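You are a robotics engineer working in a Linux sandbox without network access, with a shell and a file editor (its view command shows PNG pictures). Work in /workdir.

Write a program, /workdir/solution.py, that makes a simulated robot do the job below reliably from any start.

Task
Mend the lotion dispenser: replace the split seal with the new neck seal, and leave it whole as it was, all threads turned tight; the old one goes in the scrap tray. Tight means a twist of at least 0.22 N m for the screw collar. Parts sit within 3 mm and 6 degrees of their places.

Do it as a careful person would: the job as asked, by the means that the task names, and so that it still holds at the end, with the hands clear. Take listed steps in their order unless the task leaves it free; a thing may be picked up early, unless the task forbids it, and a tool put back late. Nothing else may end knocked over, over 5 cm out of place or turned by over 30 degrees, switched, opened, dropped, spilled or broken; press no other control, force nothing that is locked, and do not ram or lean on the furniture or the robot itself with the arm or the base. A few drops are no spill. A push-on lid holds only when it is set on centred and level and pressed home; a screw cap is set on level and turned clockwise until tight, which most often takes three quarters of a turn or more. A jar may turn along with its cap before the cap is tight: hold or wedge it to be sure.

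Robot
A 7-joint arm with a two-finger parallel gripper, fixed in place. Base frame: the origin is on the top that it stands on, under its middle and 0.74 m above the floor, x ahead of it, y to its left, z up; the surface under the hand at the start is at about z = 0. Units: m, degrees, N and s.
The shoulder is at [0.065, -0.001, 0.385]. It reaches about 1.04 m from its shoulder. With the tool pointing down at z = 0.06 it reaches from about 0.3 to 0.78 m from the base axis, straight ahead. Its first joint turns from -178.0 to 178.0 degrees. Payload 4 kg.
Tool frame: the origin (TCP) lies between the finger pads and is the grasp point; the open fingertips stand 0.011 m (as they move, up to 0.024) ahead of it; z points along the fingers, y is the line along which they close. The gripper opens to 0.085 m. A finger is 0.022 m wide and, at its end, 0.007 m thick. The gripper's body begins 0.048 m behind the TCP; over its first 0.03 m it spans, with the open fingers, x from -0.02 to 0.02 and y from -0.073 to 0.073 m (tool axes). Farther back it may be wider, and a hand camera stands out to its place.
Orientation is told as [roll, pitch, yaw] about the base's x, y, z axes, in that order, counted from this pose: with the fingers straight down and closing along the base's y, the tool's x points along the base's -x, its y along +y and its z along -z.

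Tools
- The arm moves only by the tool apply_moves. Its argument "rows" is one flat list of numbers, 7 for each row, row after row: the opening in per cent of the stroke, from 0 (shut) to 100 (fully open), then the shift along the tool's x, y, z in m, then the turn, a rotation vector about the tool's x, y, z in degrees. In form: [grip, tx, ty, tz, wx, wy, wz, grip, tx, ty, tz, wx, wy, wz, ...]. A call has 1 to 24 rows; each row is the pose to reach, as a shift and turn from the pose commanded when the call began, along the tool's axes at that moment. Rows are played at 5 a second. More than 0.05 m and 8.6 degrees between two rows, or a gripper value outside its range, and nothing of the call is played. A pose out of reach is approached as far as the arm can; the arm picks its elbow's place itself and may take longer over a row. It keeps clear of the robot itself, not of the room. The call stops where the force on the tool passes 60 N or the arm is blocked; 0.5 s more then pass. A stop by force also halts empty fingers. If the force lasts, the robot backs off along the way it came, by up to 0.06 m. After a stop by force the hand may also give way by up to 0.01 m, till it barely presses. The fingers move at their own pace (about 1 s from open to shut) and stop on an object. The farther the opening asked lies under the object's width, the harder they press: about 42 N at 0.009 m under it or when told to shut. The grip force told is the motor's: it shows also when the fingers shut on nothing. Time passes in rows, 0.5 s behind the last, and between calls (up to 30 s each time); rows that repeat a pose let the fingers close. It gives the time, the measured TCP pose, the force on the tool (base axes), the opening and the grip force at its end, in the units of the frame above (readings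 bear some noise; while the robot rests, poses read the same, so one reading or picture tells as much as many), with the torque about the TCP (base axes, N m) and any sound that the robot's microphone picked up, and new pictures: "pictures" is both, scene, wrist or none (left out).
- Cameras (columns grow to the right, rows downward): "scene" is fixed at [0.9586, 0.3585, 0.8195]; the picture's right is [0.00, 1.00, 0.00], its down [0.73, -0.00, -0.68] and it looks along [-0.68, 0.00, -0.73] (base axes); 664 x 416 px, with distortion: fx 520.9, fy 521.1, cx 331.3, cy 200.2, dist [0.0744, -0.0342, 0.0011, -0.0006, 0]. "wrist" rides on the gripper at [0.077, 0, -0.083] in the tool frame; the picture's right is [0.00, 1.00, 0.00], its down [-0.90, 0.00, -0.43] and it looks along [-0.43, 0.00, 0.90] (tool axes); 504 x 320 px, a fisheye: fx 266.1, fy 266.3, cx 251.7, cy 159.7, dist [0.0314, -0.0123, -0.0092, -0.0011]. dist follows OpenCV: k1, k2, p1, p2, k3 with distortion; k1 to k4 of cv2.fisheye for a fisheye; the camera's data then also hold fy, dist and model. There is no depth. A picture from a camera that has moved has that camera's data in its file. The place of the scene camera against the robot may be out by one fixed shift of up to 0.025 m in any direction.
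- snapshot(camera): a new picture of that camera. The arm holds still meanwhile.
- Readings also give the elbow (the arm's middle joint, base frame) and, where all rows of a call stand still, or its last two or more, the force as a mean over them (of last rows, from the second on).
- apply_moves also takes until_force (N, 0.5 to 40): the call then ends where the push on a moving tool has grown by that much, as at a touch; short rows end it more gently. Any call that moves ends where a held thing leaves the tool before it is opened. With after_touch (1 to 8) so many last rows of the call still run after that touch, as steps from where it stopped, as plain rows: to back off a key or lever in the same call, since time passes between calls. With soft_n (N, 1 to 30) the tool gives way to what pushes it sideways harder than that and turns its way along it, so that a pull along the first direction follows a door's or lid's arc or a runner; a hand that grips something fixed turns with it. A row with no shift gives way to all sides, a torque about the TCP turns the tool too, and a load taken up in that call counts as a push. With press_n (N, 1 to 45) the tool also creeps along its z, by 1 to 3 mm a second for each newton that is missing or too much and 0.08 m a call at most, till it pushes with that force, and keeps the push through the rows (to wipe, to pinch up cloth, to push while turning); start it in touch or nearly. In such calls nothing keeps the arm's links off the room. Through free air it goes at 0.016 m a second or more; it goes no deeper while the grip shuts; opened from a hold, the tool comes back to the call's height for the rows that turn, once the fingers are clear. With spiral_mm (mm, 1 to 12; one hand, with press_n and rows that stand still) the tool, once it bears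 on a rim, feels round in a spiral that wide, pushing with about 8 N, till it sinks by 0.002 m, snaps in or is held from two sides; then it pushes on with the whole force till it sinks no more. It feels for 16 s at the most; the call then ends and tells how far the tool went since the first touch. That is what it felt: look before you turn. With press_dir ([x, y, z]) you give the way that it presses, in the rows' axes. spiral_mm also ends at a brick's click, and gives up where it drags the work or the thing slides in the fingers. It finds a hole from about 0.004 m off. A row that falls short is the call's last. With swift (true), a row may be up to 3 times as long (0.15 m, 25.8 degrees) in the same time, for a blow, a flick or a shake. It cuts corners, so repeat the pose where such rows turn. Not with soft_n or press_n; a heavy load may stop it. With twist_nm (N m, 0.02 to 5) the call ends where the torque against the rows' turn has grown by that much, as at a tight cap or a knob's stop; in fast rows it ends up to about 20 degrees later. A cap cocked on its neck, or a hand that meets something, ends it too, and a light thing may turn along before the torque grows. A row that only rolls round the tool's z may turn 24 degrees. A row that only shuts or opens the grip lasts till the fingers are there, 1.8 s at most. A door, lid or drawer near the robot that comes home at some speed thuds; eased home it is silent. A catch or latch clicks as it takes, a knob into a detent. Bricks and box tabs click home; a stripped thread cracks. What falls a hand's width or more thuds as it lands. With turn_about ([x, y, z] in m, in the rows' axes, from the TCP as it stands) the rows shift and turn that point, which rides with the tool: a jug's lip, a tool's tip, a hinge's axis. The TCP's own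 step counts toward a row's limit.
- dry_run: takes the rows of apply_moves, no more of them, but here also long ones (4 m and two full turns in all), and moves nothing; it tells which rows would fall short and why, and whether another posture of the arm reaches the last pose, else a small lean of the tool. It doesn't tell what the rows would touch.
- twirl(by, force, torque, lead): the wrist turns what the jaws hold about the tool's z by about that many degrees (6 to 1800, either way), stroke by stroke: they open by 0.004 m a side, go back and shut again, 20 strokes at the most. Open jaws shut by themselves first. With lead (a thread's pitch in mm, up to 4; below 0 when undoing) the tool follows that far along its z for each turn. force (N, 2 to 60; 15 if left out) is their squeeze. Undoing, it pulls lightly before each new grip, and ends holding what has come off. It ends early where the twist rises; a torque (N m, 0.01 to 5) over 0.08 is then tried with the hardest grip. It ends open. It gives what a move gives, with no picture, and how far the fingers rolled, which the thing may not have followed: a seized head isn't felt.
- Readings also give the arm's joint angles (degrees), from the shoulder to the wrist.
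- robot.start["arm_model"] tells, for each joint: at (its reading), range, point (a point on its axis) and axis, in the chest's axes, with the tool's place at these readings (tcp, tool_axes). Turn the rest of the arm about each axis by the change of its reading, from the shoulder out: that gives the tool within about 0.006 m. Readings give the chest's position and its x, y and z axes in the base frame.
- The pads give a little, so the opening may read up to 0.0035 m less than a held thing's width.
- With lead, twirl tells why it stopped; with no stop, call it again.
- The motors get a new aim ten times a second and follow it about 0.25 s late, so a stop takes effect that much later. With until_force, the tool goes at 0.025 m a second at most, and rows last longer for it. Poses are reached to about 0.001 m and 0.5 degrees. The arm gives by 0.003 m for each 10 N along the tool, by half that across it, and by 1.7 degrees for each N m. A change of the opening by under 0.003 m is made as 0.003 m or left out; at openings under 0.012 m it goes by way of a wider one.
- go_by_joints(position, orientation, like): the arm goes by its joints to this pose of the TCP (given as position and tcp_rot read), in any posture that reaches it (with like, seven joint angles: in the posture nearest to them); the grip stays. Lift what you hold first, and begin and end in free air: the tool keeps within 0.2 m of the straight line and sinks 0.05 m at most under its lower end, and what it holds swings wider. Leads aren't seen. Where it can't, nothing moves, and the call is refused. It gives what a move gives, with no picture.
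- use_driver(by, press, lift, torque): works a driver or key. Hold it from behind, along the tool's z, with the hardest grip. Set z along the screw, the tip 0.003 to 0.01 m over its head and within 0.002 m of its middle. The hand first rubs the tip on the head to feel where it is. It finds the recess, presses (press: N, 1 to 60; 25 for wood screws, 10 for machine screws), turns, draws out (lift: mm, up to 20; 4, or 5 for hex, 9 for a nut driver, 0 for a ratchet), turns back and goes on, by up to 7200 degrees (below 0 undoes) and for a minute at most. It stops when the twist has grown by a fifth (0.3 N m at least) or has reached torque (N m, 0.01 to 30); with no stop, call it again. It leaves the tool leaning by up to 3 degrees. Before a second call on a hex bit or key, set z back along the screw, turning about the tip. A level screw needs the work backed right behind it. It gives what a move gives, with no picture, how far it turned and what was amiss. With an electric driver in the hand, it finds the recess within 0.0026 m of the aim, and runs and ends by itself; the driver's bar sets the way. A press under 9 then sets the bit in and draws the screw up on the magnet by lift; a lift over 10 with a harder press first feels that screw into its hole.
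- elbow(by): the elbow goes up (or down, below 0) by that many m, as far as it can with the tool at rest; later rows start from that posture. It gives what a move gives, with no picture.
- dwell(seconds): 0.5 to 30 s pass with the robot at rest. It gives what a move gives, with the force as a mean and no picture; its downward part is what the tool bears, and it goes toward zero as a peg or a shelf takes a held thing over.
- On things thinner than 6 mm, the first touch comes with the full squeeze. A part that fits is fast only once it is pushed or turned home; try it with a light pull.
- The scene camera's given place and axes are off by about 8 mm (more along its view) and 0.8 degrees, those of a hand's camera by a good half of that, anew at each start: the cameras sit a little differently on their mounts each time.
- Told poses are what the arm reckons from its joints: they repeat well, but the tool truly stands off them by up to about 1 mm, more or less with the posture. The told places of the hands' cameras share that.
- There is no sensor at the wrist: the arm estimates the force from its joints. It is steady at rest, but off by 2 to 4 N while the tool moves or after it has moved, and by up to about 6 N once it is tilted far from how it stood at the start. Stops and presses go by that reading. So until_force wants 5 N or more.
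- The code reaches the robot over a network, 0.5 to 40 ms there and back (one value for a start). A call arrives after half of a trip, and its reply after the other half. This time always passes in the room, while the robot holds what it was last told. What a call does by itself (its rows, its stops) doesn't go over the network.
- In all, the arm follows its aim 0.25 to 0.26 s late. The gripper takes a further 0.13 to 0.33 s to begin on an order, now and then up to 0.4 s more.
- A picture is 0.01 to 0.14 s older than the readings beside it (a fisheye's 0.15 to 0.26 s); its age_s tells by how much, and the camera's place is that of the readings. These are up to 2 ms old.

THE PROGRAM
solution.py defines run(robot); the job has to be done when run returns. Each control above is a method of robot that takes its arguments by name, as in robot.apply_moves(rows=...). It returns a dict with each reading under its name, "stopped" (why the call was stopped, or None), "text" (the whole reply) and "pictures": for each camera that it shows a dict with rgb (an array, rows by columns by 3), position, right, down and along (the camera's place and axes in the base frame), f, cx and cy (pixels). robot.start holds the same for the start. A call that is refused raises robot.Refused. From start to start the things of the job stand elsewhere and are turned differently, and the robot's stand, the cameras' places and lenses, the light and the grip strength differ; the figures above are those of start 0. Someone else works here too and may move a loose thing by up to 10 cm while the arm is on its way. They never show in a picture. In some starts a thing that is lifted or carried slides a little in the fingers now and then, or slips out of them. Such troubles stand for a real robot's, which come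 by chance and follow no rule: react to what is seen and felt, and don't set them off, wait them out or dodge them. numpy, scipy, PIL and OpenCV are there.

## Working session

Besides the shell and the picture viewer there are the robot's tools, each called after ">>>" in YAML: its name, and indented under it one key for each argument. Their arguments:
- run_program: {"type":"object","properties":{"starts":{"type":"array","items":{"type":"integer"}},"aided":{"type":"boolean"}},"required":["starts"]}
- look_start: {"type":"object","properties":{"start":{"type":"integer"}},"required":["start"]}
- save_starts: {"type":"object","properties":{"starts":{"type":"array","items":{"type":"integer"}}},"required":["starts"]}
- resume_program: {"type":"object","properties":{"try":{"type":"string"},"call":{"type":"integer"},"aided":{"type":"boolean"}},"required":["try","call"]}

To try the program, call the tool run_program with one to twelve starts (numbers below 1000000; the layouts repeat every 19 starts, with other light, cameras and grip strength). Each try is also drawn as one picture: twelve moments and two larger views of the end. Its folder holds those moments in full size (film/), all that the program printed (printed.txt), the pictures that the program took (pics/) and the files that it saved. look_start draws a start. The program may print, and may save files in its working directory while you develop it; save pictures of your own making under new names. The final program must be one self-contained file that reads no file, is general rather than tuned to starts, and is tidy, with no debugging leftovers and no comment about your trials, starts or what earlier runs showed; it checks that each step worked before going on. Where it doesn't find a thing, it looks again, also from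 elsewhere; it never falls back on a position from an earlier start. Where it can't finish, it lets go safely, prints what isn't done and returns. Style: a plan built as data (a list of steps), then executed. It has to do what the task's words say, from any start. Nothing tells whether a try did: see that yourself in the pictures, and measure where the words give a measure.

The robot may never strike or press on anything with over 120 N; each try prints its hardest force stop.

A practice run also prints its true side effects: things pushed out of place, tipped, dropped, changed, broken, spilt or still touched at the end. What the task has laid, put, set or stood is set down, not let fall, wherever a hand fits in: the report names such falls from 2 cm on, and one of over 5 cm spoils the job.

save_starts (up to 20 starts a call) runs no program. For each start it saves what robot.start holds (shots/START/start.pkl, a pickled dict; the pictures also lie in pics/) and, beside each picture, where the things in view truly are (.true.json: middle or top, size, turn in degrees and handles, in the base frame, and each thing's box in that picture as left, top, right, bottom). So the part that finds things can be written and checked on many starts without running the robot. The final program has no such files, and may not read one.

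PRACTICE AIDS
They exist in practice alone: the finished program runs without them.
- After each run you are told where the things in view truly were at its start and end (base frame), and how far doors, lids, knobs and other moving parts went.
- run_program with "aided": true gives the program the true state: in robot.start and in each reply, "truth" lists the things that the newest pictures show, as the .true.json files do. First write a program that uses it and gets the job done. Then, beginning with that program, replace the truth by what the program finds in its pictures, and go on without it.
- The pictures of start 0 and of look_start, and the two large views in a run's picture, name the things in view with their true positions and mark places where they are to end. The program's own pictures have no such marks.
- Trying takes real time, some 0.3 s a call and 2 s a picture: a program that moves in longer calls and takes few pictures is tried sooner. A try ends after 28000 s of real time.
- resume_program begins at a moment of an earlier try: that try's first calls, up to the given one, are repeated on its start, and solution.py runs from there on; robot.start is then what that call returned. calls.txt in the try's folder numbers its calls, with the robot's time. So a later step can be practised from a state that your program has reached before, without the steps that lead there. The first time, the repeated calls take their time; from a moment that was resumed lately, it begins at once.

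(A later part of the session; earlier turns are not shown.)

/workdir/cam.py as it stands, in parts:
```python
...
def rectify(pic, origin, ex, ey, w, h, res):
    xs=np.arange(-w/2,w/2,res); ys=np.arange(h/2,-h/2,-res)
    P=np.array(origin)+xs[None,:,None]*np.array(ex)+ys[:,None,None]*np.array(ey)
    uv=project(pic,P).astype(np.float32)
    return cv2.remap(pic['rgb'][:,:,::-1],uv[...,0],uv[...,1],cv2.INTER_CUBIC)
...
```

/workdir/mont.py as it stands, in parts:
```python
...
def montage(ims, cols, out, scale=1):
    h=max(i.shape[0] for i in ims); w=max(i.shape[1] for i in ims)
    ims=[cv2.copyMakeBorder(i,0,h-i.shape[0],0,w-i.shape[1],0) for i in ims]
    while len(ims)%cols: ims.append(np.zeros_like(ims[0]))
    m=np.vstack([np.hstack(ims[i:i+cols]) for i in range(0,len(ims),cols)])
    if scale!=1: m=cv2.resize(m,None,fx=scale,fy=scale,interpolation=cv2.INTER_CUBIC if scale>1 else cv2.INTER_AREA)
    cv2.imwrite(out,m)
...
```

>>> resume_program:
  try: "runs/011_start4"
  call: 277
  aided: true

```text
start 4: the program ran to its end; ended at 351 s after 33 calls; force stops 0; side effects: none; picture: runs/013_start4/film.png
truly, at the start (base frame, m): neck seal middle [0.511, -0.112, 0.008], turned 65.0 degrees; lotion pump middle [0.45, 0.11, 0.12], turned 0.0 degrees; screw collar middle [0.45, 0.11, 0.135], turned 0.0 degrees; pump head middle [0.47, 0.11, 0.189], turned 0.0 degrees; scrap top [0.715, 0.196, 0.004], turned 30.0 degrees; bulk lotion bottle middle [0.45, 0.11, 0.069], turned 0.0 degrees
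truly, at the end (base frame, m): lotion pump middle [0.45, 0.11, 0.119], turned -4.0 degrees; screw collar middle [0.45, 0.11, 0.135], turned -50.0 degrees; pump head middle [0.47, 0.109, 0.189], turned -1.0 degrees; split seal middle [0.715, 0.196, 0.012], turned 31.0 degrees; scrap top [0.715, 0.196, 0.004], turned 31.0 degrees; bulk lotion bottle middle [0.45, 0.11, 0.069], turned -2.0 degrees; scrap tray middle [0.715, 0.196, 0.011], turned 31.0 degrees; dispenser leaflet middle [0.673, 0.423, 0.133], turned -3.0 degrees
.1, -0.1, -179.8] F [-0.9, -1.1, 7.6] T [0.11, 0.16, -0.04] w 0.0261 g 39.4 stop None {'mean force': [-0.9, -1.11, 7.49]}
push t 336.2 p [0.4498, 0.1095, 0.2088] r [0.1, 0.0, -179.8] F [-1.0, -2.0, 11.2] T [0.18, 0.27, -0.04] w 0.0261 g 39.9 stop None {'mean force': [-1.0, -1.89, 10.97]}
push t 337.3 p [0.4498, 0.1095, 0.2083] r [0.1, 0.0, -179.8] F [-1.2, -2.3, 13.4] T [0.13, 0.33, -0.01] w 0.0261 g 39.6 stop None {'mean force': [-1.08, -2.48, 13.29]}
push t 338.4 p [0.45, 0.1098, 0.2076] r [0.2, 0.0, -179.8] F [-1.6, -2.9, 16.1] T [0.16, 0.38, -0.01] w 0.0261 g 39.7 stop None {'mean force': [-1.74, -2.87, 16.13]}
push t 339.5 p [0.4496, 0.1095, 0.2038] r [0.1, 0.0, -179.8] F [-2.1, -2.4, 13.6] T [0.04, 0.21, -0.05] w 0.0261 g 39.8 stop None {'mean force': [-2.05, -2.31, 13.55], 'heard': 'snap'}
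push t 340.6 p [0.4497, 0.1096, 0.2038] r [0.1, 0.0, -179.7] F [-3.9, -2.5, 17.6] T [0.04, 0.28, -0.04] w 0.0261 g 40.2 stop None {'mean force': [-4.13, -2.45, 17.56]}
push t 341.7 p [0.4497, 0.1097, 0.2033] r [0.1, 0.0, -179.7] F [-4.3, -3.1, 21.2] T [0.05, 0.37, -0.03] w 0.0261 g 39.8 stop None {'mean force': [-4.3, -2.9, 21.24]}
push t 342.8 p [0.45, 0.1098, 0.2019] r [0.2, 0.1, -179.7] F [-3.3, -3.0, 22.9] T [-0.1, 0.31, -0.04] w 0.0261 g 39.6 stop None {'mean force': [-3.33, -2.98, 22.82]}
       lotion pump [0.45, 0.11, 0.119] [0.043, 0.043, 0.141] yaw -4.0 tilt 0 [0.049, 0.19]
       pump head [0.47, 0.109, 0.189] [0.065, 0.026, 0.022] yaw -1.0 tilt 0 [0.178, 0.2]
pull t 343.9 p [0.45, 0.1098, 0.2019] r [0.2, 0.1, -179.7] F [-3.0, -2.9, 19.9] T [-0.08, 0.28, -0.04] w 0.0261 g 39.2 stop None {'mean force': [-2.86, -2.69, 19.83]}
pull t 345.1 p [0.4501, 0.1098, 0.2019] r [0.1, 0.0, -179.7] F [-1.8, -2.3, 15.2] T [-0.06, 0.25, -0.02] w 0.0261 g 39.9 stop None {'mean force': [-1.8, -2.1, 15.13]}
pull t 346.2 p [0.4501, 0.1098, 0.2019] r [0.1, 0.0, -179.7] F [-0.7, -1.6, 10.4] T [-0.06, 0.22, -0.02] w 0.0261 g 39.8 stop None {'mean force': [-0.74, -1.57, 10.51]}
pull t 347.3 p [0.4501, 0.1098, 0.2019] r [0.1, 0.0, -179.7] F [0.4, -1.0, 5.9] T [-0.06, 0.21, -0.03] w 0.0261 g 39.7 stop None {'mean force': [0.37, -0.95, 5.89]}
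pull t 348.4 p [0.4501, 0.1098, 0.202] r [0.1, -0.1, -179.8] F [1.2, -0.3, 0.9] T [-0.07, 0.18, -0.01] w 0.0261 g 39.9 stop None {'mean force': [1.4, -0.36, 1.04]}
       lotion pump [0.45, 0.11, 0.119] [0.043, 0.043, 0.141] yaw -4.0 tilt 0 [0.049, 0.19]
       pump head [0.47, 0.109, 0.189] [0.065, 0.026, 0.022] yaw -1.0 tilt 0 [0.178, 0.2]
```

```bash
cd /workdir; R=$(ls -d runs/* | tail -1); head -12 $R/printed.txt | cut -c1-250 | sed 's/stop None//'
```

```text
grip t 322.7 p [0.45, -0.0297, 0.026] r [-0.3, 0.2, -179.7] F [1.5, -0.4, 1.2] T [-0.05, 0.3, -0.05] w 0.0261 g 39.8  {'mean force': [1.7, -0.27, 1.12]}
       lotion pump [0.45, 0.11, 0.119] [0.043, 0.043, 0.141] yaw -4.0 tilt 0 [0.049, 0.19]
       pump head [0.471, 0.11, 0.206] [0.065, 0.026, 0.022] yaw -1.0 tilt 0 [0.194, 0.217]
push t 328.4 p [0.4502, 0.1099, 0.2188] r [0.0, -0.1, -179.8] F [1.8, 0.4, -0.7] T [-0.17, 0.25, -0.15] w 0.0261 g 39.6  {'mean force': [1.71, 0.33, -0.51]}
push t 329.5 p [0.4504, 0.1099, 0.2165] r [0.0, -0.1, -179.8] F [2.2, 0.1, -0.8] T [-0.2, 0.31, -0.05] w 0.0261 g 40.0  {'mean force': [2.12, 0.01, -0.91]}
push t 330.6 p [0.4505, 0.1099, 0.2148] r [0.1, -0.2, -179.8] F [2.1, -1.2, 1.3] T [-0.01, 0.43, 0.0] w 0.0261 g 40.2  {'mean force': [2.34, -0.86, 0.59]}
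push t 331.8 p [0.4504, 0.1099, 0.2147] r [0.1, -0.2, -179.8] F [1.5, -1.4, 4.5] T [-0.03, 0.48, -0.01] w 0.0261 g 39.6  {'mean force': [1.58, -1.42, 4.61]}
push t 332.9 p [0.4502, 0.1097, 0.2143] r [0.1, -0.2, -179.8] F [-0.4, -0.2, 3.7] T [-0.12, 0.13, -0.01] w 0.0261 g 39.3  {'mean force': [0.58, -1.86, 8.97]}
push t 334.0 p [0.4498, 0.1096, 0.2101] r [0.1, -0.1, -179.8] F [-0.7, -1.1, 5.2] T [0.15, 0.12, -0.06] w 0.0261 g 40.4  {'mean force': [-0.56, -1.06, 4.99]}
push t 335.1 p [0.4498, 0.1096, 0.2096] r [0.1, -0.1, -179.8] F [-0.9, -1.1, 7.6] T [0.11, 0.16, -0.04] w 0.0261 g 39.4  {'mean force': [-0.9, -1.11, 7.49]}
push t 336.2 p [0.4498, 0.1095, 0.2088] r [0.1, 0.0, -179.8] F [-1.0, -2.0, 11.2] T [0.18, 0.27, -0.04] w 0.0261 g 39.9  {'mean force': [-1.0, -1.89, 10.97]}
push t 337.3 p [0.4498, 0.1095, 0.2083] r [0.1, 0.0, -179.8] F [-1.2, -2.3, 13.4] T [0.13, 0.33, -0.01] w 0.0261 g 39.6  {'mean force': [-1.08, -2.48, 13.29]}
```

```bash
cd /workdir; python3 -c "
from cam import *
import pickle, json
from mont import montage
ims=[]
for s in range(19):
    d=pickle.load(open(f'shots/{s}/start.pkl','rb'))
    T={t['name']:t for t in json.load(open(f'shots/{s}/pics/000_scene.true.json'))['things']}
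    c=np.array(T['screw collar']['centre']); y=np.radians(T['screw collar']['yaw']); u=np.array([np.cos(y),np.sin(y),0]); v=np.array([-u[1],u[0],0]); c[2]=0
    st=c-0.16*u
    print(s,'stand r from J1 axis %.3f'%np.hypot(st[0]-0.06,st[1]),'az %.0f'%np.degrees(np.arctan2(st[1],st[0]-0.06)),'seal uv',np.round([(T['neck seal']['centre']-c)@u,(T['neck seal']['centre']-c)@v],2),'tray uv',np.round([(T['scrap']['top']-c)@u,(T['scrap']['top']-c)@v],2), 'tray r %.2f'%np.hypot(*T['scrap']['top'][:2]))
    im=rectify(d['pictures']['scene'],c+0.05*u,u,v,0.9,0.9,0.003)
    cv2.circle(im,(int((0.45-0.05-0.16)/0.003),150),12,(0,255,255),1); cv2.putText(im,str(s),(3,15),0,0.6,(255,255,0),1)
    ims.append(im)
montage(ims,5,'v/m.png')
"
```

```text
0 stand r from J1 axis 0.253 az 57 seal uv [ 0.18 -0.08] tray uv [ 0.29 -0.03] tray r 0.74
1 stand r from J1 axis 0.322 az 30 seal uv [ 0.09 -0.12] tray uv [ 0.25 -0.04] tray r 0.76
2 stand r from J1 axis 0.352 az 54 seal uv [ 0.14 -0.06] tray uv [0.27 0.06] tray r 0.83
3 stand r from J1 axis 0.315 az 64 seal uv [ 0.13 -0.14] tray uv [0.18 0.04] tray r 0.68
4 stand r from J1 axis 0.255 az 26 seal uv [ 0.06 -0.22] tray uv [0.26 0.09] tray r 0.74
5 stand r from J1 axis 0.360 az 79 seal uv [0.2  0.07] tray uv [ 0.26 -0.1 ] tray r 0.76
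6 stand r from J1 axis 0.230 az 2 seal uv [ 0.13 -0.08] tray uv [ 0.23 -0.07] tray r 0.68
7 stand r from J1 axis 0.238 az 15 seal uv [ 0.13 -0.15] tray uv [0.23 0.01] tray r 0.69
8 stand r from J1 axis 0.211 az 31 seal uv [ 0.14 -0.13] tray uv [0.27 0.02] tray r 0.68
9 stand r from J1 axis 0.424 az 90 seal uv [ 0.15 -0.02] tray uv [ 0.27 -0.09] tray r 0.79
10 stand r from J1 axis 0.255 az 26 seal uv [ 0.08 -0.19] tray uv [ 0.28 -0.01] tray r 0.74
11 stand r from J1 axis 0.322 az 30 seal uv [ 0.12 -0.12] tray uv [ 0.24 -0.  ] tray r 0.75
12 stand r from J1 axis 0.429 az 81 seal uv [ 0.17 -0.13] tray uv [ 0.18 -0.  ] tray r 0.76
13 stand r from J1 axis 0.230 az 2 seal uv [ 0.05 -0.12] tray uv [0.16 0.02] tray r 0.61
14 stand r from J1 axis 0.238 az 15 seal uv [ 0.12 -0.09] tray uv [0.23 0.03] tray r 0.69
15 stand r from J1 axis 0.230 az 2 seal uv [ 0.18 -0.02] tray uv [ 0.2  -0.14] tray r 0.67
16 stand r from J1 axis 0.211 az 31 seal uv [ 0.15 -0.06] tray uv [ 0.19 -0.18] tray r 0.60
17 stand r from J1 axis 0.315 az 64 seal uv [0.11 0.05] tray uv [ 0.24 -0.02] tray r 0.74
18 stand r from J1 axis 0.391 az 32 seal uv [0.14 0.05] tray uv [ 0.21 -0.08] tray r 0.77
```

View /workdir/v/m.png

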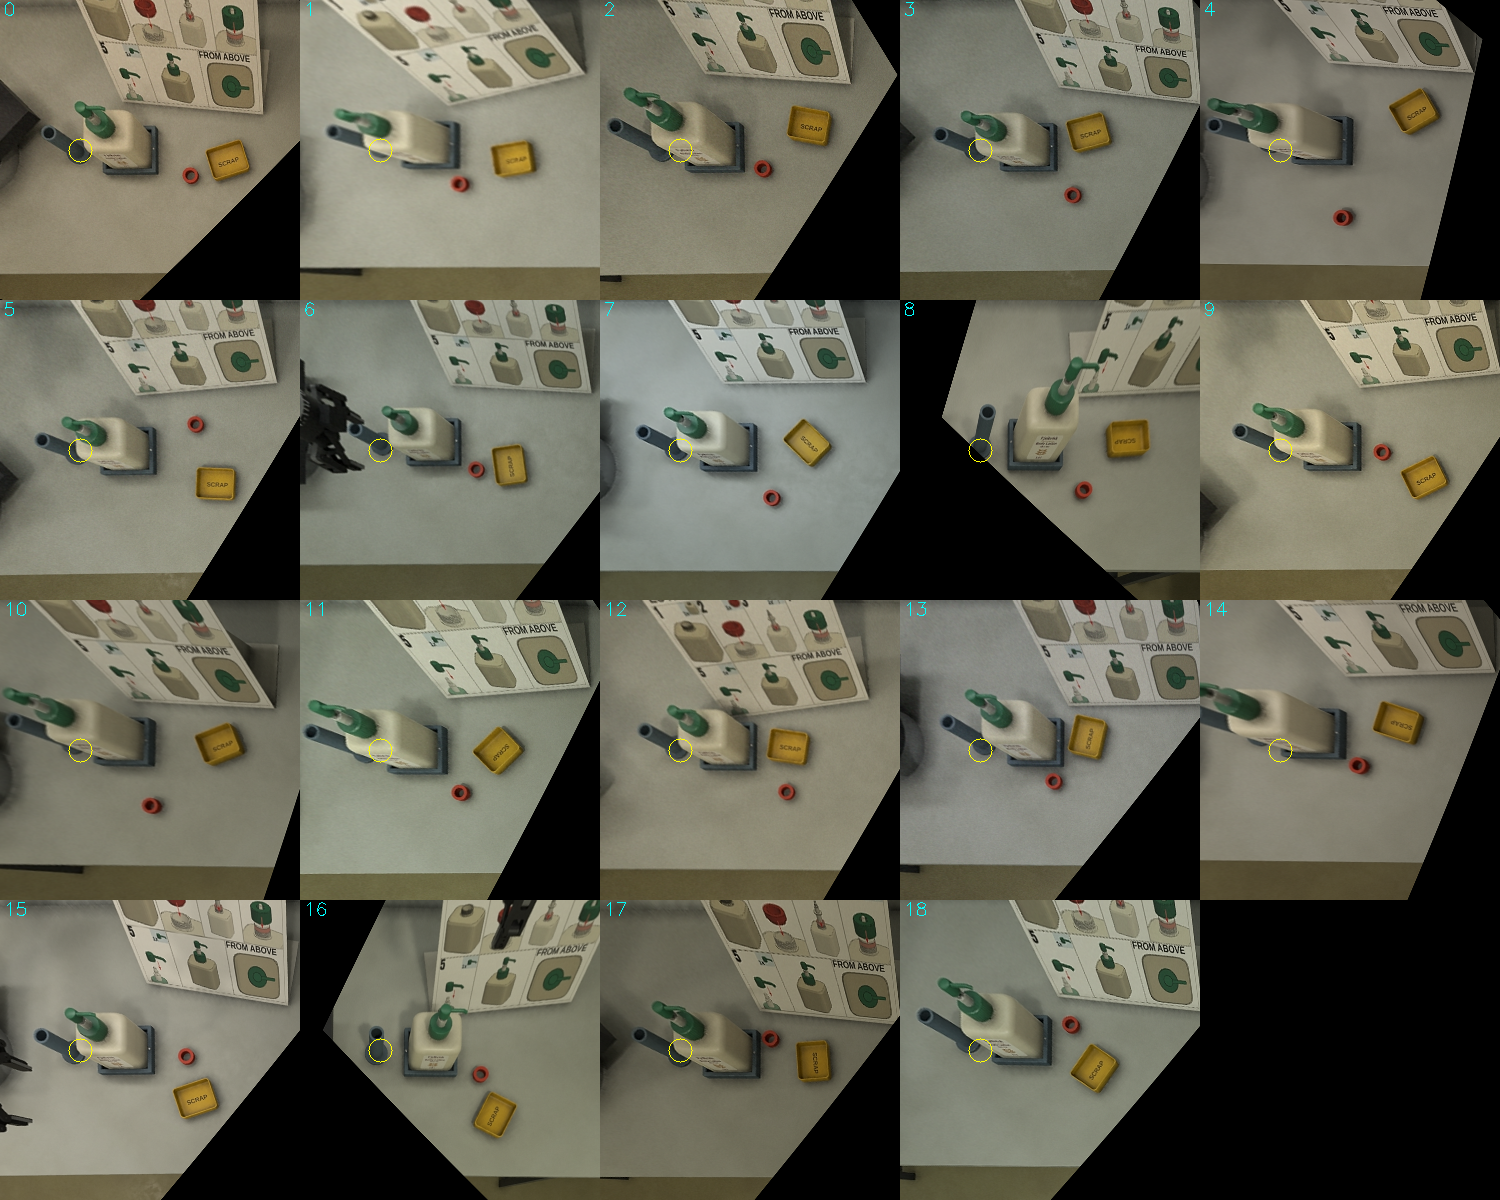

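```bash
cd /workdir; cat > t1.py <<'EOF'
import numpy as np, cv2, pickle
from scipy.spatial.transform import Rotation as Rot
R0 = np.diag([-1.0, 1.0, -1.0]); UP=np.array([0,0,1.0])
def ori(yaw, pitch=0.0):
    return Rot.from_euler('yz', [pitch, yaw], degrees=True).as_matrix() @ R0
SH=np.array([0.06,0,0.385])
def az(p): return np.degrees(np.arctan2(p[1],p[0]-0.06))
def lean(ps, yaw):
    for l in sorted(range(-40,41),key=abs):
        if all(0.262<np.linalg.norm(p-0.31*ori(yaw,l)[:,2]-SH)<0.70 for p in ps): return l
    return 0
class Arm:
    def __init__(s, robot):
        s.r=robot; s.last=robot.start; s.grip=100; s.sync(); s.log=[]; s.held=None; s.truth={}; s.note(robot.start); s.ref=None
    @property
    def p(s): return np.array(s.last['position'], float)
    @property
    def R(s): return Rot.from_euler('xyz', s.last['tcp_rot'], degrees=True).as_matrix() @ R0
    def sync(s): s.cp,s.cR=s.p,s.R
    def note(s,r):
        for t in r.get('truth',[]): s.truth[t['name']]=t
    def after(s, tag=''):
        l=s.last; s.note(l); extra={k:v for k,v in l.items() if k in('heard',) or 'reach' in k}
        if l['stopped'] or extra: print('   ',l['t'],tag,(l['stopped'] or '')[:70],extra,l['position'],l['contact_force'],l['width'])
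        if s.held:
            t=[t for t in l.get('truth',[]) if t['name']==s.held]
            if t:
                rel=s.R.T@(np.array(t[0]['centre'])-s.p)*1000; cur=np.r_[rel,t[0]['tilt']]
                if s.ref is None or np.abs(cur-s.ref).max()>1.6: print('    HOLD' if s.ref is None else '    CHANGE',l['t'],s.held,np.round(rel,1),'tilt',t[0]['tilt'],'yaw',t[0]['yaw'],'tcp',l['position'],l['tcp_rot'],'w',l['width'],l['grip_force']); s.ref=cur
    def rows(s, rows, **k):
        s.last=s.r.apply_moves(rows=[float(x) for r in rows for x in r], **k)
        if s.last['stopped'] or 'press_n' in k or any('reach' in x for x in s.last): s.sync()
        else:
            s.cp=s.cp+s.cR@np.array(rows[-1][1:4]); s.cR=s.cR@Rot.from_rotvec(rows[-1][4:],degrees=True).as_matrix()
        s.after(); return s.last
    def go(s,p,R=None,step=0.035,**k):
        R=s.cR if R is None else R
        for _ in range(4):
            d=s.cR.T@(np.array(p)-s.cp); w=Rot.from_matrix(s.cR.T@R).as_rotvec(degrees=True)
            n=max(1,int(np.ceil(max(np.linalg.norm(d)/step,np.linalg.norm(w)/8)))); m=min(n,24)
            s.rows([[s.grip,*(d*i/n),*(w*i/n)] for i in range(1,m+1)],**k)
            if m==n or s.last['stopped']: break
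        if np.linalg.norm(s.last['contact_force'])<6:
            g=0.3 if np.linalg.norm(s.p-s.cp)<0.0015 else 1
            s.cp=s.cp+g*(s.p-s.cp); s.cR=s.cR@Rot.from_rotvec(g*Rot.from_matrix(s.cR.T@s.R).as_rotvec()).as_matrix()
        return s.last
    def jaw(s,w,n=1,**k):
        s.grip=float(np.clip(w/0.085*100,0,100)); return s.rows([[s.grip,0,0,0,0,0,0]]*n,**k)
    def snap(s,tag,cam='wrist'):
        r=s.r.snapshot(camera=cam); s.note(r)
        s.log.append(dict(tag=tag,cam=cam,pic=r['pictures'][cam],p=s.p,R=s.R,truth=r.get('truth'),width=s.last['width'],held=s.held)); return r
class Lost(Exception): pass
def job(a, robot):
    T=a.truth
    c=np.array(T['screw collar']['centre']); c[2]=0; yaw=T['screw collar']['yaw']; Y=yaw-180
    u=np.array([np.cos(np.radians(yaw)),np.sin(np.radians(yaw)),0]); v=np.cross(UP,u)
    a.last=robot.go_by_joints(position=list(map(float,c+0.36*UP)),orientation=[0,0,float((Y+180)%360-180)],like=[az(c),15,0,90,0,75,0]); a.sync(); a.snap('survey')
    for dy,z in((-90,0.30),(0,0.25),(90,0.27)): a.go(c+z*UP,ori(Y+dy)); a.snap('calib')
    def travel(p,R,z=0.25):
        if a.cp[2]<z-0.002: a.go([a.cp[0],a.cp[1],z])
        a.go([p[0],p[1],z],R)
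    def centre(n):
        t=a.truth[n]; p=np.array(t['centre'],float)
        if n=='pump head': p-=0.0195*np.array([np.cos(np.radians(t['yaw'])),np.sin(np.radians(t['yaw'])),0])
        p[2]=t['foot_top_z'][0]+(0.094 if n=='lotion pump' else 0); return p
    def take(n,p,h,R,op,w,z=0.25):
        travel(p,R,z); a.jaw(op); a.go(p+(h+0.04)*UP,R); a.snap('find '+n)
        q=centre(n)
        if np.linalg.norm(q-p)>0.005: print('  MOVED',n,p,q); a.go(a.cp+0.03*UP); a.go(q+(h+0.04)*UP,R); a.snap('find '+n); q=centre(n)
        a.go(q+h*UP,R,step=0.015); a.jaw(w,2); a.held=n; a.ref=None; a.snap('grip '+n); a.rows([[a.grip,0,0,0,0,0,0]])
    def check(n,tag):
        a.snap(tag+' '+n); a.rows([[a.grip,0,0,0,0,0,0]])
        t=a.truth[n]
        if np.linalg.norm(np.array(t['centre'])-a.p)>0.075 or a.last['width']<0.015 or a.last['grip_force']<1:
            print('  LOST',n,t); a.snap('lost','scene'); print('  at',a.truth[n]); raise Lost
    def put(n,p,h,R,op,z=0.25,above=0.015,spiral=0):
        travel(p,R,z); check(n,'carried'); a.go(p+(h+above)*UP,R); check(n,'over')
        off=(centre(n)-a.p)*[1,1,0]
        a.go(p+(h+above)*UP-off,R); a.go(p+(h-0.008)*UP-off,R,step=0.004,until_force=6)
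        print('  touch',n,round((a.p[2]-p[2]-h)*1000,1))
        if spiral:
            a.rows([[a.grip,0,0,0,0,0,0]]*3,press_n=spiral,spiral_mm=3,press_dir=list(map(float,a.cR.T@-UP)))
            print('  spiral',n,round((a.p[2]-p[2]-h)*1000,1),a.last['contact_force'],{k:x for k,x in a.last.items() if 'spiral' in k or 'touch' in k or 'felt' in k})
        a.held=None; a.jaw(op); a.go(a.p+0.04*UP,R); a.snap('put '+n); print('  put',a.truth[n])
    R=ori(Y)
    ph=c-0.02*u-0.16*v; pc=c-0.09*u-0.22*v; st=c-0.16*u+0.102*UP
    Rh=ori(Y); Rp=ori(Y,lean([st+0.03*UP],Y))
    print('head'); take('pump head',c+0.178*UP,0.026,R,0.05,0); a.go(a.cp+0.025*UP,step=0.004); put('pump head',ph,0.026,R,0.05)
    print('collar'); travel(c,R); a.jaw(0.075); a.go(c+0.21*UP); a.snap('find screw collar'); a.go(centre('screw collar')+0.029*UP,step=0.02)
    a.last=robot.twirl(by=-900,force=40,lead=-3); a.sync(); a.grip=0; a.held='screw collar'; a.ref=None; a.after('twirl'); print(a.last['fingers rolled'],a.last['strokes'],a.last['tcp_rot'],a.last['grip_force']); a.jaw(0); a.snap('grip screw collar')
    a.go(a.cp+0.08*UP,step=0.01); put('screw collar',pc,0.029,R,0.075)
    print('pump',lean([st+0.03*UP],Y)); take('lotion pump',c+0.143*UP,0.033,Rp,0.05,0); a.go(a.cp+0.12*UP,step=0.02); put('lotion pump',st,0.033,Rp,0.05,z=0.30,above=0.11)
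    print('old'); take('split seal',c+0.127*UP,0.0295,R,0.056,0.039,z=0.22)
    a.go(a.cp+0.03*UP,step=0.006); tr=np.array(a.truth['scrap']['top']); Rt=ori(az(tr)-180,lean([tr+0.03*UP,tr+0.2*UP],az(tr)-180)); travel(tr,Rt,0.2); a.snap('find tray')
    tr2=np.array(a.truth['scrap']['top'])
    if np.linalg.norm(tr-tr2)>0.005: print('  MOVED tray',tr,tr2); tr=tr2;  Rt=ori(az(tr)-180,lean([tr+0.03*UP,tr+0.2*UP],az(tr)-180))
    put('split seal',tr,0.0295,Rt,0.053,z=0.2,above=0.04)
    print('new'); s=centre('neck seal'); Rs=ori(az(s)-180,lean([s+0.03*UP,s+0.2*UP],az(s)-180)); take('neck seal',s,0.0295,Rs,0.058,0.040,z=0.2); put('neck seal',np.r_[centre('bulk lotion bottle')[:2],0.127],0.0295,Rs,0.056,z=0.2)
    print('pump back'); take('lotion pump',st,0.033,Rp,0.05,0,z=0.22); a.go(a.cp+0.12*UP,step=0.02); put('lotion pump',np.r_[centre('bulk lotion bottle')[:2],0.143],0.033,Rp,0.05,z=0.30,above=0.11,spiral=10)
    print('collar back'); take('screw collar',pc,0.029,R,0.075,0); put('screw collar',np.r_[centre('lotion pump')[:2],0.1275],0.029,R,0.07,above=0.068,spiral=8)
    a.go(centre('screw collar')+0.029*UP,R,step=0.02); a.last=robot.twirl(by=1000,force=25,torque=0.45,lead=3); a.sync(); a.after('twirl'); print(a.last['fingers rolled'],a.last['strokes']); a.grip=85
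    a.go(a.cp+0.06*UP); a.snap('tight'); print('  ',a.truth['screw collar'],a.truth['bulk lotion bottle']['yaw'])
    print('head back'); take('pump head',ph,0.026,R,0.05,0); put('pump head',np.r_[centre('lotion pump')[:2],0.178],0.026,R,0.05,above=0.02,spiral=22)
    a.go(c+0.3*UP)
def run(robot):
    a=Arm(robot)
    try: job(a,robot)
    except Lost: pass
    finally: pickle.dump(a.log,open('log.pkl','wb'))
EOF
cp t1.py solution.py
```

```text
(no output)
```

>>> run_program:
  starts: [8,2]
  aided: true

```text
start 8: the program ran to its end; ended at 132 s after 69 calls; force stops 0; side effects: none; picture: runs/014_start8/film.png
truly, at the start (base frame, m): neck seal middle [0.543, -0.022, 0.008], turned -74.0 degrees; lotion pump middle [0.4, 0.11, 0.12], turned 0.0 degrees; screw collar middle [0.4, 0.11, 0.135], turned 0.0 degrees; pump head middle [0.42, 0.11, 0.189], turned 0.0 degrees; scrap top [0.669, 0.127, 0.004], turned -176.0 degrees; bulk lotion bottle middle [0.4, 0.11, 0.069], turned 0.0 degrees; dispenser leaflet middle [0.718, 0.364, 0.133], turned 3.0 degrees
truly, at the end (base frame, m): neck seal middle [0.543, -0.022, 0.008], turned -74.0 degrees; lotion pump middle [0.4, 0.11, 0.12], turned 0.0 degrees; screw collar middle [0.364, -0.015, 0.014], turned -106.0 degrees; pump head middle [0.399, -0.051, 0.011], turned 20.0 degrees; split seal middle [0.4, 0.11, 0.135], turned 0.0 degrees; scrap top [0.669, 0.127, 0.004], turned -176.0 degrees; bulk lotion bottle middle [0.4, 0.11, 0.069], turned 0.0 degrees; scrap tray middle [0.669, 0.127, 0.011], turned -176.0 degrees
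1 is at the shoulder); short by 0.005 m and 2.0 degrees)'} [0.3633, 0.0459, 0.2386] [-1.2, -0.9, -1.6] 0.056
    119.4   {'out of reach, approached as far as the arm can': 'row 2 (row 2: joint 6, 7 at its end (1 is at the shoulder); short by 0.005 m and 2.0 degrees)'} [0.3603, 0.0455, 0.2356] [-1.5, 0.3, -2.2] 0.056
  touch screw collar 206.6
    120.7   {'heard': 'thud, thud'} [0.3607, 0.0456, 0.2358] [-2.3, 1.3, -1.9] 0.0748
    121.5   {'out of reach, approached as far as the arm can': 'row 1 (row 1: joint 6, 7 at its end (1 is at the shoulder); short by 0.004 m and 7.0 degrees)'} [0.3597, 0.0463, 0.2361] [-1.6, 1.5, -1.4] 0.0748
  put {'name': 'screw collar', 'centre': [0.364, -0.015, 0.014], 'size': [0.056, 0.056, 0.028], 'yaw': -106.0, 'tilt': 180, 'foot_top_z': [0.0, 0.029]}
pump -10
    123.0   {'out of reach, approached as far as the arm can': 'row 1 (row 1: joint 6, 7 at its end (1 is at the shoulder); short by 0.007 m and 8.0 degrees)'} [0.3594, 0.0465, 0.25] [-1.3, -0.1, -2.3] 0.0748
    125.1   {'out of reach, approached as far as the arm can': 'row 1 (row 1: joint 6, 7 at its end (1 is at the shoulder); short by 0.007 m and 7.0 degrees)'} [0.3586, 0.0468, 0.2498] [-1.9, -0.1, -1.7] 0.05
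    125.9   {'out of reach, approached as far as the arm can': 'row 1 (row 1: joint 6, 7 at its end (1 is at the shoulder); short by 0.009 m and 7.0 degrees)'} [0.3581, 0.0476, 0.2498] [-2.4, 0.6, -2.1] 0.05
    HOLD 128.7 lotion pump [-57.6 -47.7 130. ] tilt 0 yaw 0.0 tcp [0.3581, 0.0476, 0.2498] [-1.2, 0.8, 98.2] w 0.0 30.0
    129.6   {'out of reach, approached as far as the arm can': 'row 2 (row 2: joint 6, 7 at its end (1 is at the shoulder); short by 0.011 m and 0.0 degrees)'} [0.3557, 0.0492, 0.2791] [-2.3, 1.0, 0.1] 0.0
    CHANGE 129.6 lotion pump [-56.2 -48.8 159.5] tilt 0 yaw 0.0 tcp [0.3557, 0.0492, 0.2791] [-1.3, 0.8, 98.1] w 0.0 29.7
    CHANGE 130.5 lotion pump [-55.9 -48.7 179.5] tilt 0 yaw 0.0 tcp [0.3545, 0.0503, 0.2991] [-1.4, 0.9, 97.7] w 0.0 30.0
    131.3   {'out of reach, approached as far as the arm can': 'row 1 (row 1: joint 6, 7 at its end (1 is at the shoulder); short by 0.01 m and 8.0 degrees)'} [0.3547, 0.0503, 0.2994] [-1.4, 0.6, -0.9] 0.0
  LOST lotion pump {'name': 'lotion pump', 'centre': [0.4, 0.11, 0.12], 'size': [0.043, 0.043, 0.141], 'yaw': 0.0, 'tilt': 0, 'foot_top_z': [0.049, 0.19]}
  at {'name': 'lotion pump', 'centre': [0.4, 0.11, 0.12], 'size': [0.043, 0.043, 0.141], 'yaw': 0.0, 'tilt': 0, 'foot_top_z': [0.049, 0.19]}

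start 2: the program ran to its end; ended at 129 s after 69 calls; force stops 0; side effects: none; picture: runs/014_start2/film.png
truly, at the start (base frame, m): neck seal middle [0.523, 0.449, 0.008], turned 7.0 degrees; lotion pump middle [0.382, 0.396, 0.12], turned 45.0 degrees; screw collar middle [0.382, 0.396, 0.135], turned 45.0 degrees; pump head middle [0.396, 0.41, 0.189], turned 45.0 degrees; scrap top [0.534, 0.631, 0.004], turned 34.0 degrees
truly, at the end (base frame, m): neck seal middle [0.523, 0.449, 0.008], turned 7.0 degrees; lotion pump middle [0.382, 0.396, 0.12], turned 45.0 degrees; screw collar middle [0.416, 0.218, 0.014], turned -50.0 degrees; pump head middle [0.486, 0.278, 0.011], turned 91.0 degrees; split seal middle [0.382, 0.396, 0.135], turned 45.0 degrees; scrap top [0.534, 0.631, 0.004], turned 34.0 degrees; bulk lotion bottle middle [0.382, 0.396, 0.069], turned 45.0 degrees; scrap tray middle [0.534, 0.631, 0.011], turned 34.0 degrees
d (1 is at the shoulder); short by 0.006 m and 3.0 degrees)'} [0.395, 0.3479, 0.2447] [-1.8, 0.9, 0.3] 0.056
    116.9   {'out of reach, approached as far as the arm can': 'row 2 (row 2: joint 6, 7 at its end (1 is at the shoulder); short by 0.006 m and 3.0 degrees)'} [0.3935, 0.3452, 0.2432] [-0.9, 0.0, -0.6] 0.056
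  touch screw collar 214.2
    118.3   {'heard': 'thud'} [0.3935, 0.3452, 0.2432] [-1.0, 0.0, -0.4] 0.0749
    119.0   {'out of reach, approached as far as the arm can': 'row 1 (row 1: joint 6, 7 at its end (1 is at the shoulder); short by 0.003 m and 7.0 degrees)'} [0.3928, 0.3452, 0.2438] [-0.9, -0.2, -0.2] 0.0749
  put {'name': 'screw collar', 'centre': [0.416, 0.218, 0.014], 'size': [0.056, 0.056, 0.028], 'yaw': -50.0, 'tilt': 0, 'foot_top_z': [0.0, 0.029]}
pump 0
    120.4   {'out of reach, approached as far as the arm can': 'row 1 (row 1: joint 6, 7 at its end (1 is at the shoulder); short by 0.003 m and 7.0 degrees)'} [0.392, 0.3447, 0.2494] [-1.3, 1.2, -0.1] 0.0749
    122.5   {'out of reach, approached as far as the arm can': 'row 1 (row 1: joint 6, 7 at its end (1 is at the shoulder); short by 0.004 m and 7.0 degrees)'} [0.3906, 0.3453, 0.2493] [-1.7, 1.3, -0.1] 0.05
    123.2   {'out of reach, approached as far as the arm can': 'row 1 (row 1: joint 6, 7 at its end (1 is at the shoulder); short by 0.006 m and 7.0 degrees)'} [0.3899, 0.3447, 0.2495] [-1.1, -0.8, 1.2] 0.05
    HOLD 125.6 lotion pump [-53.3  -2.3 128.8] tilt 0 yaw 45.0 tcp [0.3899, 0.3447, 0.2494] [-0.7, 0.7, 103.0] w 0.0 33.5
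    126.7   {'out of reach, approached as far as the arm can': 'row 3 (row 3: joint 6, 7 at its end (1 is at the shoulder); short by 0.018 m and 0.0 degrees)'} [0.388, 0.3441, 0.2834] [-0.2, 1.3, 0.4] 0.0
    CHANGE 126.7 lotion pump [-54.   -2.7 162.8] tilt 0 yaw 45.0 tcp [0.388, 0.3441, 0.2834] [-0.9, 0.7, 102.4] w 0.0 33.7
    CHANGE 127.6 lotion pump [-54.   -4.4 178.8] tilt 0 yaw 45.0 tcp [0.3865, 0.3439, 0.2994] [-0.8, 0.7, 102.5] w 0.0 33.5
    128.3   {'out of reach, approached as far as the arm can': 'row 1 (row 1: joint 6, 7 at its end (1 is at the shoulder); short by 0.007 m and 8.0 degrees)'} [0.3866, 0.3438, 0.2994] [-1.2, 0.6, 0.5] 0.0
  LOST lotion pump {'name': 'lotion pump', 'centre': [0.382, 0.396, 0.12], 'size': [0.043, 0.043, 0.141], 'yaw': 45.0, 'tilt': 0, 'foot_top_z': [0.049, 0.19]}
  at {'name': 'lotion pump', 'centre': [0.382, 0.396, 0.12], 'size': [0.043, 0.043, 0.141], 'yaw': 45.0, 'tilt': 0, 'foot_top_z': [0.049, 0.19]}
```

```bash
cd /workdir; cat runs/014*/printed.txt | cut -c1-230
```

```text
head
    HOLD 25.1 pump head [19.7 -0.1 15.2] tilt 0 yaw 45.0 tcp [0.3822, 0.396, 0.2042] [-0.2, 0.0, -135.1] w 0.0259 41.2
    27.0   {'heard': 'pop'} [0.382, 0.3963, 0.2291] [-1.1, 2.2, 0.0] 0.0259
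    34.8  stopped in row 6: the force on the tool changed by as much as was aske {} [0.4799, 0.2681, 0.026] [-1.6, 0.1, 0.6] 0.0259
  touch pump head 0.0
  put {'name': 'pump head', 'centre': [0.494, 0.282, 0.011], 'size': [0.065, 0.026, 0.022], 'yaw': 45.0, 'tilt': 0, 'foot_top_z': [0.0, 0.022]}
collar
    105.0 twirl it has come off its thread and is still held {} [0.3817, 0.396, 0.161] [-2.4, 0.4, 0.4] 0.056
    HOLD 105.0 screw collar [ 0.1  0.8 15. ] tilt 0 yaw 76.0 tcp [0.3817, 0.396, 0.161] [-0.6, 0.3, 76.0] w 0.056 40.8
-750.0 5 [-0.6, 0.3, 76.0] 40.8
    110.4   {'out of reach, approached as far as the arm can': 'row 4 (row 4: joint 6, 7 at its end (1 is at the shoulder); short by 0.01 m and 7.0 degrees)'} [0.397, 0.3591, 0.2502] [-0.5, 0.3, 0.9] 0.056
    111.8   {'out of reach, approached as far as the arm can': 'row 1 (row 1: joint 6, 7 at its end (1 is at the shoulder); short by 0.016 m and 8.0 degrees)'} [0.3963, 0.3571, 0.2488] [-1.7, 1.0, 0.0] 0.056
    113.3   {'out of reach, approached as far as the arm can': 'row 1 (row 1: joint 6, 7 at its end (1 is at the shoulder); short by 0.016 m and 8.0 degrees)'} [0.3965, 0.3556, 0.2489] [-1.2, 0.7, -0.2] 0.056
    114.2   {'out of reach, approached as far as the arm can': 'row 2 (row 2: joint 6, 7 at its end (1 is at the shoulder); short by 0.006 m and 3.0 degrees)'} [0.3964, 0.3525, 0.2472] [0.2, 1.3, -0.2] 0.056
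    115.1   {'out of reach, approached as far as the arm can': 'row 2 (row 2: joint 6, 7 at its end (1 is at the shoulder); short by 0.006 m and 3.0 degrees)'} [0.3956, 0.3503, 0.2461] [-0.2, 0.0, 0.1] 0.056
    116.0   {'out of reach, approached as far as the arm can': 'row 2 (row 2: joint 6, 7 at its end (1 is at the shoulder); short by 0.006 m and 3.0 degrees)'} [0.395, 0.3479, 0.2447] [-1.8, 0.9, 0.3] 0.056
    116.9   {'out of reach, approached as far as the arm can': 'row 2 (row 2: joint 6, 7 at its end (1 is at the shoulder); short by 0.006 m and 3.0 degrees)'} [0.3935, 0.3452, 0.2432] [-0.9, 0.0, -0.6] 0.056
  touch screw collar 214.2
    118.3   {'heard': 'thud'} [0.3935, 0.3452, 0.2432] [-1.0, 0.0, -0.4] 0.0749
    119.0   {'out of reach, approached as far as the arm can': 'row 1 (row 1: joint 6, 7 at its end (1 is at the shoulder); short by 0.003 m and 7.0 degrees)'} [0.3928, 0.3452, 0.2438] [-0.9, -0.2, -0.2] 0.0749
  put {'name': 'screw collar', 'centre': [0.416, 0.218, 0.014], 'size': [0.056, 0.056, 0.028], 'yaw': -50.0, 'tilt': 0, 'foot_top_z': [0.0, 0.029]}
pump 0
    120.4   {'out of reach, approached as far as the arm can': 'row 1 (row 1: joint 6, 7 at its end (1 is at the shoulder); short by 0.003 m and 7.0 degrees)'} [0.392, 0.3447, 0.2494] [-1.3, 1.2, -0.1] 0.0749
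    122.5   {'out of reach, approached as far as the arm can': 'row 1 (row 1: joint 6, 7 at its end (1 is at the shoulder); short by 0.004 m and 7.0 degrees)'} [0.3906, 0.3453, 0.2493] [-1.7, 1.3, -0.1] 0.05
    123.2   {'out of reach, approached as far as the arm can': 'row 1 (row 1: joint 6, 7 at its end (1 is at the shoulder); short by 0.006 m and 7.0 degrees)'} [0.3899, 0.3447, 0.2495] [-1.1, -0.8, 1.2] 0.05
    HOLD 125.6 lotion pump [-53.3  -2.3 128.8] tilt 0 yaw 45.0 tcp [0.3899, 0.3447, 0.2494] [-0.7, 0.7, 103.0] w 0.0 33.5
    126.7   {'out of reach, approached as far as the arm can': 'row 3 (row 3: joint 6, 7 at its end (1 is at the shoulder); short by 0.018 m and 0.0 degrees)'} [0.388, 0.3441, 0.2834] [-0.2, 1.3, 0.4] 0.0
    CHANGE 126.7 lotion pump [-54.   -2.7 162.8] tilt 0 yaw 45.0 tcp [0.388, 0.3441, 0.2834] [-0.9, 0.7, 102.4] w 0.0 33.7
    CHANGE 127.6 lotion pump [-54.   -4.4 178.8] tilt 0 yaw 45.0 tcp [0.3865, 0.3439, 0.2994] [-0.8, 0.7, 102.5] w 0.0 33.5
    128.3   {'out of reach, approached as far as the arm can': 'row 1 (row 1: joint 6, 7 at its end (1 is at the shoulder); short by 0.007 m and 8.0 degrees)'} [0.3866, 0.3438, 0.2994] [-1.2, 0.6, 0.5] 0.0
  LOST lotion pump {'name': 'lotion pump', 'centre': [0.382, 0.396, 0.12], 'size': [0.043, 0.043, 0.141], 'yaw': 45.0, 'tilt': 0, 'foot_top_z': [0.049, 0.19]}
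  at {'name': 'lotion pump', 'centre': [0.382, 0.396, 0.12], 'size': [0.043, 0.043, 0.141], 'yaw': 45.0, 'tilt': 0, 'foot_top_z': [0.049, 0.19]}
head
    HOLD 26.2 pump head [18.6  0.4 15.2] tilt 0 yaw 0.0 tcp [0.4004, 0.1103, 0.2042] [0.0, 0.0, -179.8] w 0.026 36.8
    28.2   {'heard': 'pop'} [0.4006, 0.11, 0.2289] [-1.2, 0.7, -1.6] 0.026
    36.4  stopped in row 6: the force on the tool changed by as much as was aske {} [0.3803, -0.0492, 0.0259] [-2.2, 0.2, -0.1] 0.026
  touch pump head -0.1
  put {'name': 'pump head', 'centre': [0.399, -0.05, 0.011], 'size': [0.065, 0.026, 0.022], 'yaw': 0.0, 'tilt': 0, 'foot_top_z': [0.0, 0.022]}
collar
    107.0 twirl it has come off its thread and is still held {} [0.3996, 0.1099, 0.162] [-1.3, 1.5, -1.0] 0.056
    HOLD 107.0 screw collar [-0.3 -0.3 15. ] tilt 0 yaw 60.0 tcp [0.3996, 0.1099, 0.162] [-0.1, 0.0, 59.7] w 0.056 36.8
-780.0 5 [-0.1, 0.0, 59.7] 36.8
    112.5   {'out of reach, approached as far as the arm can': 'row 5 (row 5: joint 6, 7 at its end (1 is at the shoulder); short by 0.008 m and 4.0 degrees)'} [0.3739, 0.0489, 0.2502] [-1.2, 0.4, -0.9] 0.056
    114.0   {'out of reach, approached as far as the arm can': 'row 1 (row 1: joint 6, 7 at its end (1 is at the shoulder); short by 0.023 m and 8.0 degrees)'} [0.3727, 0.049, 0.2488] [-1.1, 0.7, -1.1] 0.056
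    115.6   {'out of reach, approached as far as the arm can': 'row 1 (row 1: joint 6, 7 at its end (1 is at the shoulder); short by 0.023 m and 7.0 degrees)'} [0.3719, 0.0479, 0.2478] [-0.6, 0.8, -1.0] 0.056
    116.5   {'out of reach, approached as far as the arm can': 'row 2 (row 2: joint 6, 7 at its end (1 is at the shoulder); short by 0.005 m and 2.0 degrees)'} [0.3683, 0.0472, 0.2448] [-0.8, 0.4, -0.1] 0.056
    117.5   {'out of reach, approached as far as the arm can': 'row 2 (row 2: joint 6, 7 at its end (1 is at the shoulder); short by 0.005 m and 2.0 degrees)'} [0.3661, 0.0467, 0.2416] [-0.8, 0.0, -1.0] 0.056
    118.4   {'out of reach, approached as far as the arm can': 'row 2 (row 2: joint 6, 7 at its end (1 is at the shoulder); short by 0.005 m and 2.0 degrees)'} [0.3633, 0.0459, 0.2386] [-1.2, -0.9, -1.6] 0.056
    119.4   {'out of reach, approached as far as the arm can': 'row 2 (row 2: joint 6, 7 at its end (1 is at the shoulder); short by 0.005 m and 2.0 degrees)'} [0.3603, 0.0455, 0.2356] [-1.5, 0.3, -2.2] 0.056
  touch screw collar 206.6
    120.7   {'heard': 'thud, thud'} [0.3607, 0.0456, 0.2358] [-2.3, 1.3, -1.9] 0.0748
    121.5   {'out of reach, approached as far as the arm can': 'row 1 (row 1: joint 6, 7 at its end (1 is at the shoulder); short by 0.004 m and 7.0 degrees)'} [0.3597, 0.0463, 0.2361] [-1.6, 1.5, -1.4] 0.0748
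  put {'name': 'screw collar', 'centre': [0.364, -0.015, 0.014], 'size': [0.056, 0.056, 0.028], 'yaw': -106.0, 'tilt': 180, 'foot_top_z': [0.0, 0.029]}
pump -10
    123.0   {'out of reach, approached as far as the arm can': 'row 1 (row 1: joint 6, 7 at its end (1 is at the shoulder); short by 0.007 m and 8.0 degrees)'} [0.3594, 0.0465, 0.25] [-1.3, -0.1, -2.3] 0.0748
    125.1   {'out of reach, approached as far as the arm can': 'row 1 (row 1: joint 6, 7 at its end (1 is at the shoulder); short by 0.007 m and 7.0 degrees)'} [0.3586, 0.0468, 0.2498] [-1.9, -0.1, -1.7] 0.05
    125.9   {'out of reach, approached as far as the arm can': 'row 1 (row 1: joint 6, 7 at its end (1 is at the shoulder); short by 0.009 m and 7.0 degrees)'} [0.3581, 0.0476, 0.2498] [-2.4, 0.6, -2.1] 0.05
    HOLD 128.7 lotion pump [-57.6 -47.7 130. ] tilt 0 yaw 0.0 tcp [0.3581, 0.0476, 0.2498] [-1.2, 0.8, 98.2] w 0.0 30.0
    129.6   {'out of reach, approached as far as the arm can': 'row 2 (row 2: joint 6, 7 at its end (1 is at the shoulder); short by 0.011 m and 0.0 degrees)'} [0.3557, 0.0492, 0.2791] [-2.3, 1.0, 0.1] 0.0
    CHANGE 129.6 lotion pump [-56.2 -48.8 159.5] tilt 0 yaw 0.0 tcp [0.3557, 0.0492, 0.2791] [-1.3, 0.8, 98.1] w 0.0 29.7
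    CHANGE 130.5 lotion pump [-55.9 -48.7 179.5] tilt 0 yaw 0.0 tcp [0.3545, 0.0503, 0.2991] [-1.4, 0.9, 97.7] w 0.0 30.0
    131.3   {'out of reach, approached as far as the arm can': 'row 1 (row 1: joint 6, 7 at its end (1 is at the shoulder); short by 0.01 m and 8.0 degrees)'} [0.3547, 0.0503, 0.2994] [-1.4, 0.6, -0.9] 0.0
  LOST lotion pump {'name': 'lotion pump', 'centre': [0.4, 0.11, 0.12], 'size': [0.043, 0.043, 0.141], 'yaw': 0.0, 'tilt': 0, 'foot_top_z': [0.049, 0.19]}
  at {'name': 'lotion pump', 'centre': [0.4, 0.11, 0.12], 'size': [0.043, 0.043, 0.141], 'yaw': 0.0, 'tilt': 0, 'foot_top_z': [0.049, 0.19]}
```

```bash
cd /workdir; python3 - <<'EOF'
s=open('t1.py').read()
a=s.index("    def go(s,p,R=None"); b=s.index("        if np.linalg.norm(s.last['contact_force'])<6:")
s=s[:a]+'''    def go(s,p,R=None,step=0.035,**k):
        R=s.cR if R is None else R; p=np.array(p,float); p0=s.cp.copy()
        wrap=lambda x:(x+180)%360-180
        def split(R):
            r=Rot.from_matrix(R@R0); q=r.as_quat(); y=np.degrees(2*np.arctan2(q[2],q[3]))
            return y,(Rot.from_euler('z',-y,degrees=True)*r).as_rotvec(degrees=True)
        (y0,t0),(y1,t1)=split(s.cR),split(R)
        j7=s.last['joint angles'][6]
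        r0=j7+wrap(y0-az(p0)+180-j7); r1=wrap(y1-az(p)+180)
        dy=r1+az(p)-r0-az(p0)
        if abs(wrap(dy))<30: dy=wrap(dy)
        n=max(1,int(np.ceil(max(np.linalg.norm(p-p0)/step,np.hypot(dy,np.linalg.norm(t1-t0))/8))))
        W=[(p0+(p-p0)*i/n,(Rot.from_euler('z',y0+dy*i/n,degrees=True)*Rot.from_rotvec(t0+(t1-t0)*i/n,degrees=True)).as_matrix()@R0) for i in range(1,n+1)]
        for i in range(0,n,20):
            s.rows([[s.grip,*(s.cR.T@(q-s.cp)),*Rot.from_matrix(s.cR.T@Q).as_rotvec(degrees=True)] for q,Q in W[i:i+20]],**k)
            if any('reach' in x for x in s.last): print('SHORT',p,s.last['joint angles']); raise Lost
            if s.last['stopped']: break
'''+s[b:]
s=s.replace("if l['stopped'] or extra: print","if (l['stopped'] and 'as much as' not in l['stopped']) or extra: print")
s=s.replace("print('    HOLD' if s.ref is None else '    CHANGE',l['t'],s.held,np.round(rel,1),'tilt',t[0]['tilt'],'yaw',t[0]['yaw'],'tcp',l['position'],l['tcp_rot'],'w',l['width'],l['grip_force'])","print('    HOLD' if s.ref is None else '    CHANGE',l['t'],s.held,np.round(rel,1),'tilt',t[0]['tilt'],'z',l['position'][2],'w',l['width'],l['grip_force'])")
s=s.replace("print('  put',a.truth[n])","print('  put',a.truth[n]['centre'],a.truth[n]['tilt'],a.truth[n]['yaw'])").replace("print('  ',a.truth['screw collar'],","print('  ',a.truth['screw collar']['centre'],")
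open('t1.py','w').write(s)
EOF
cp t1.py solution.py
```

```text
(no output)
```

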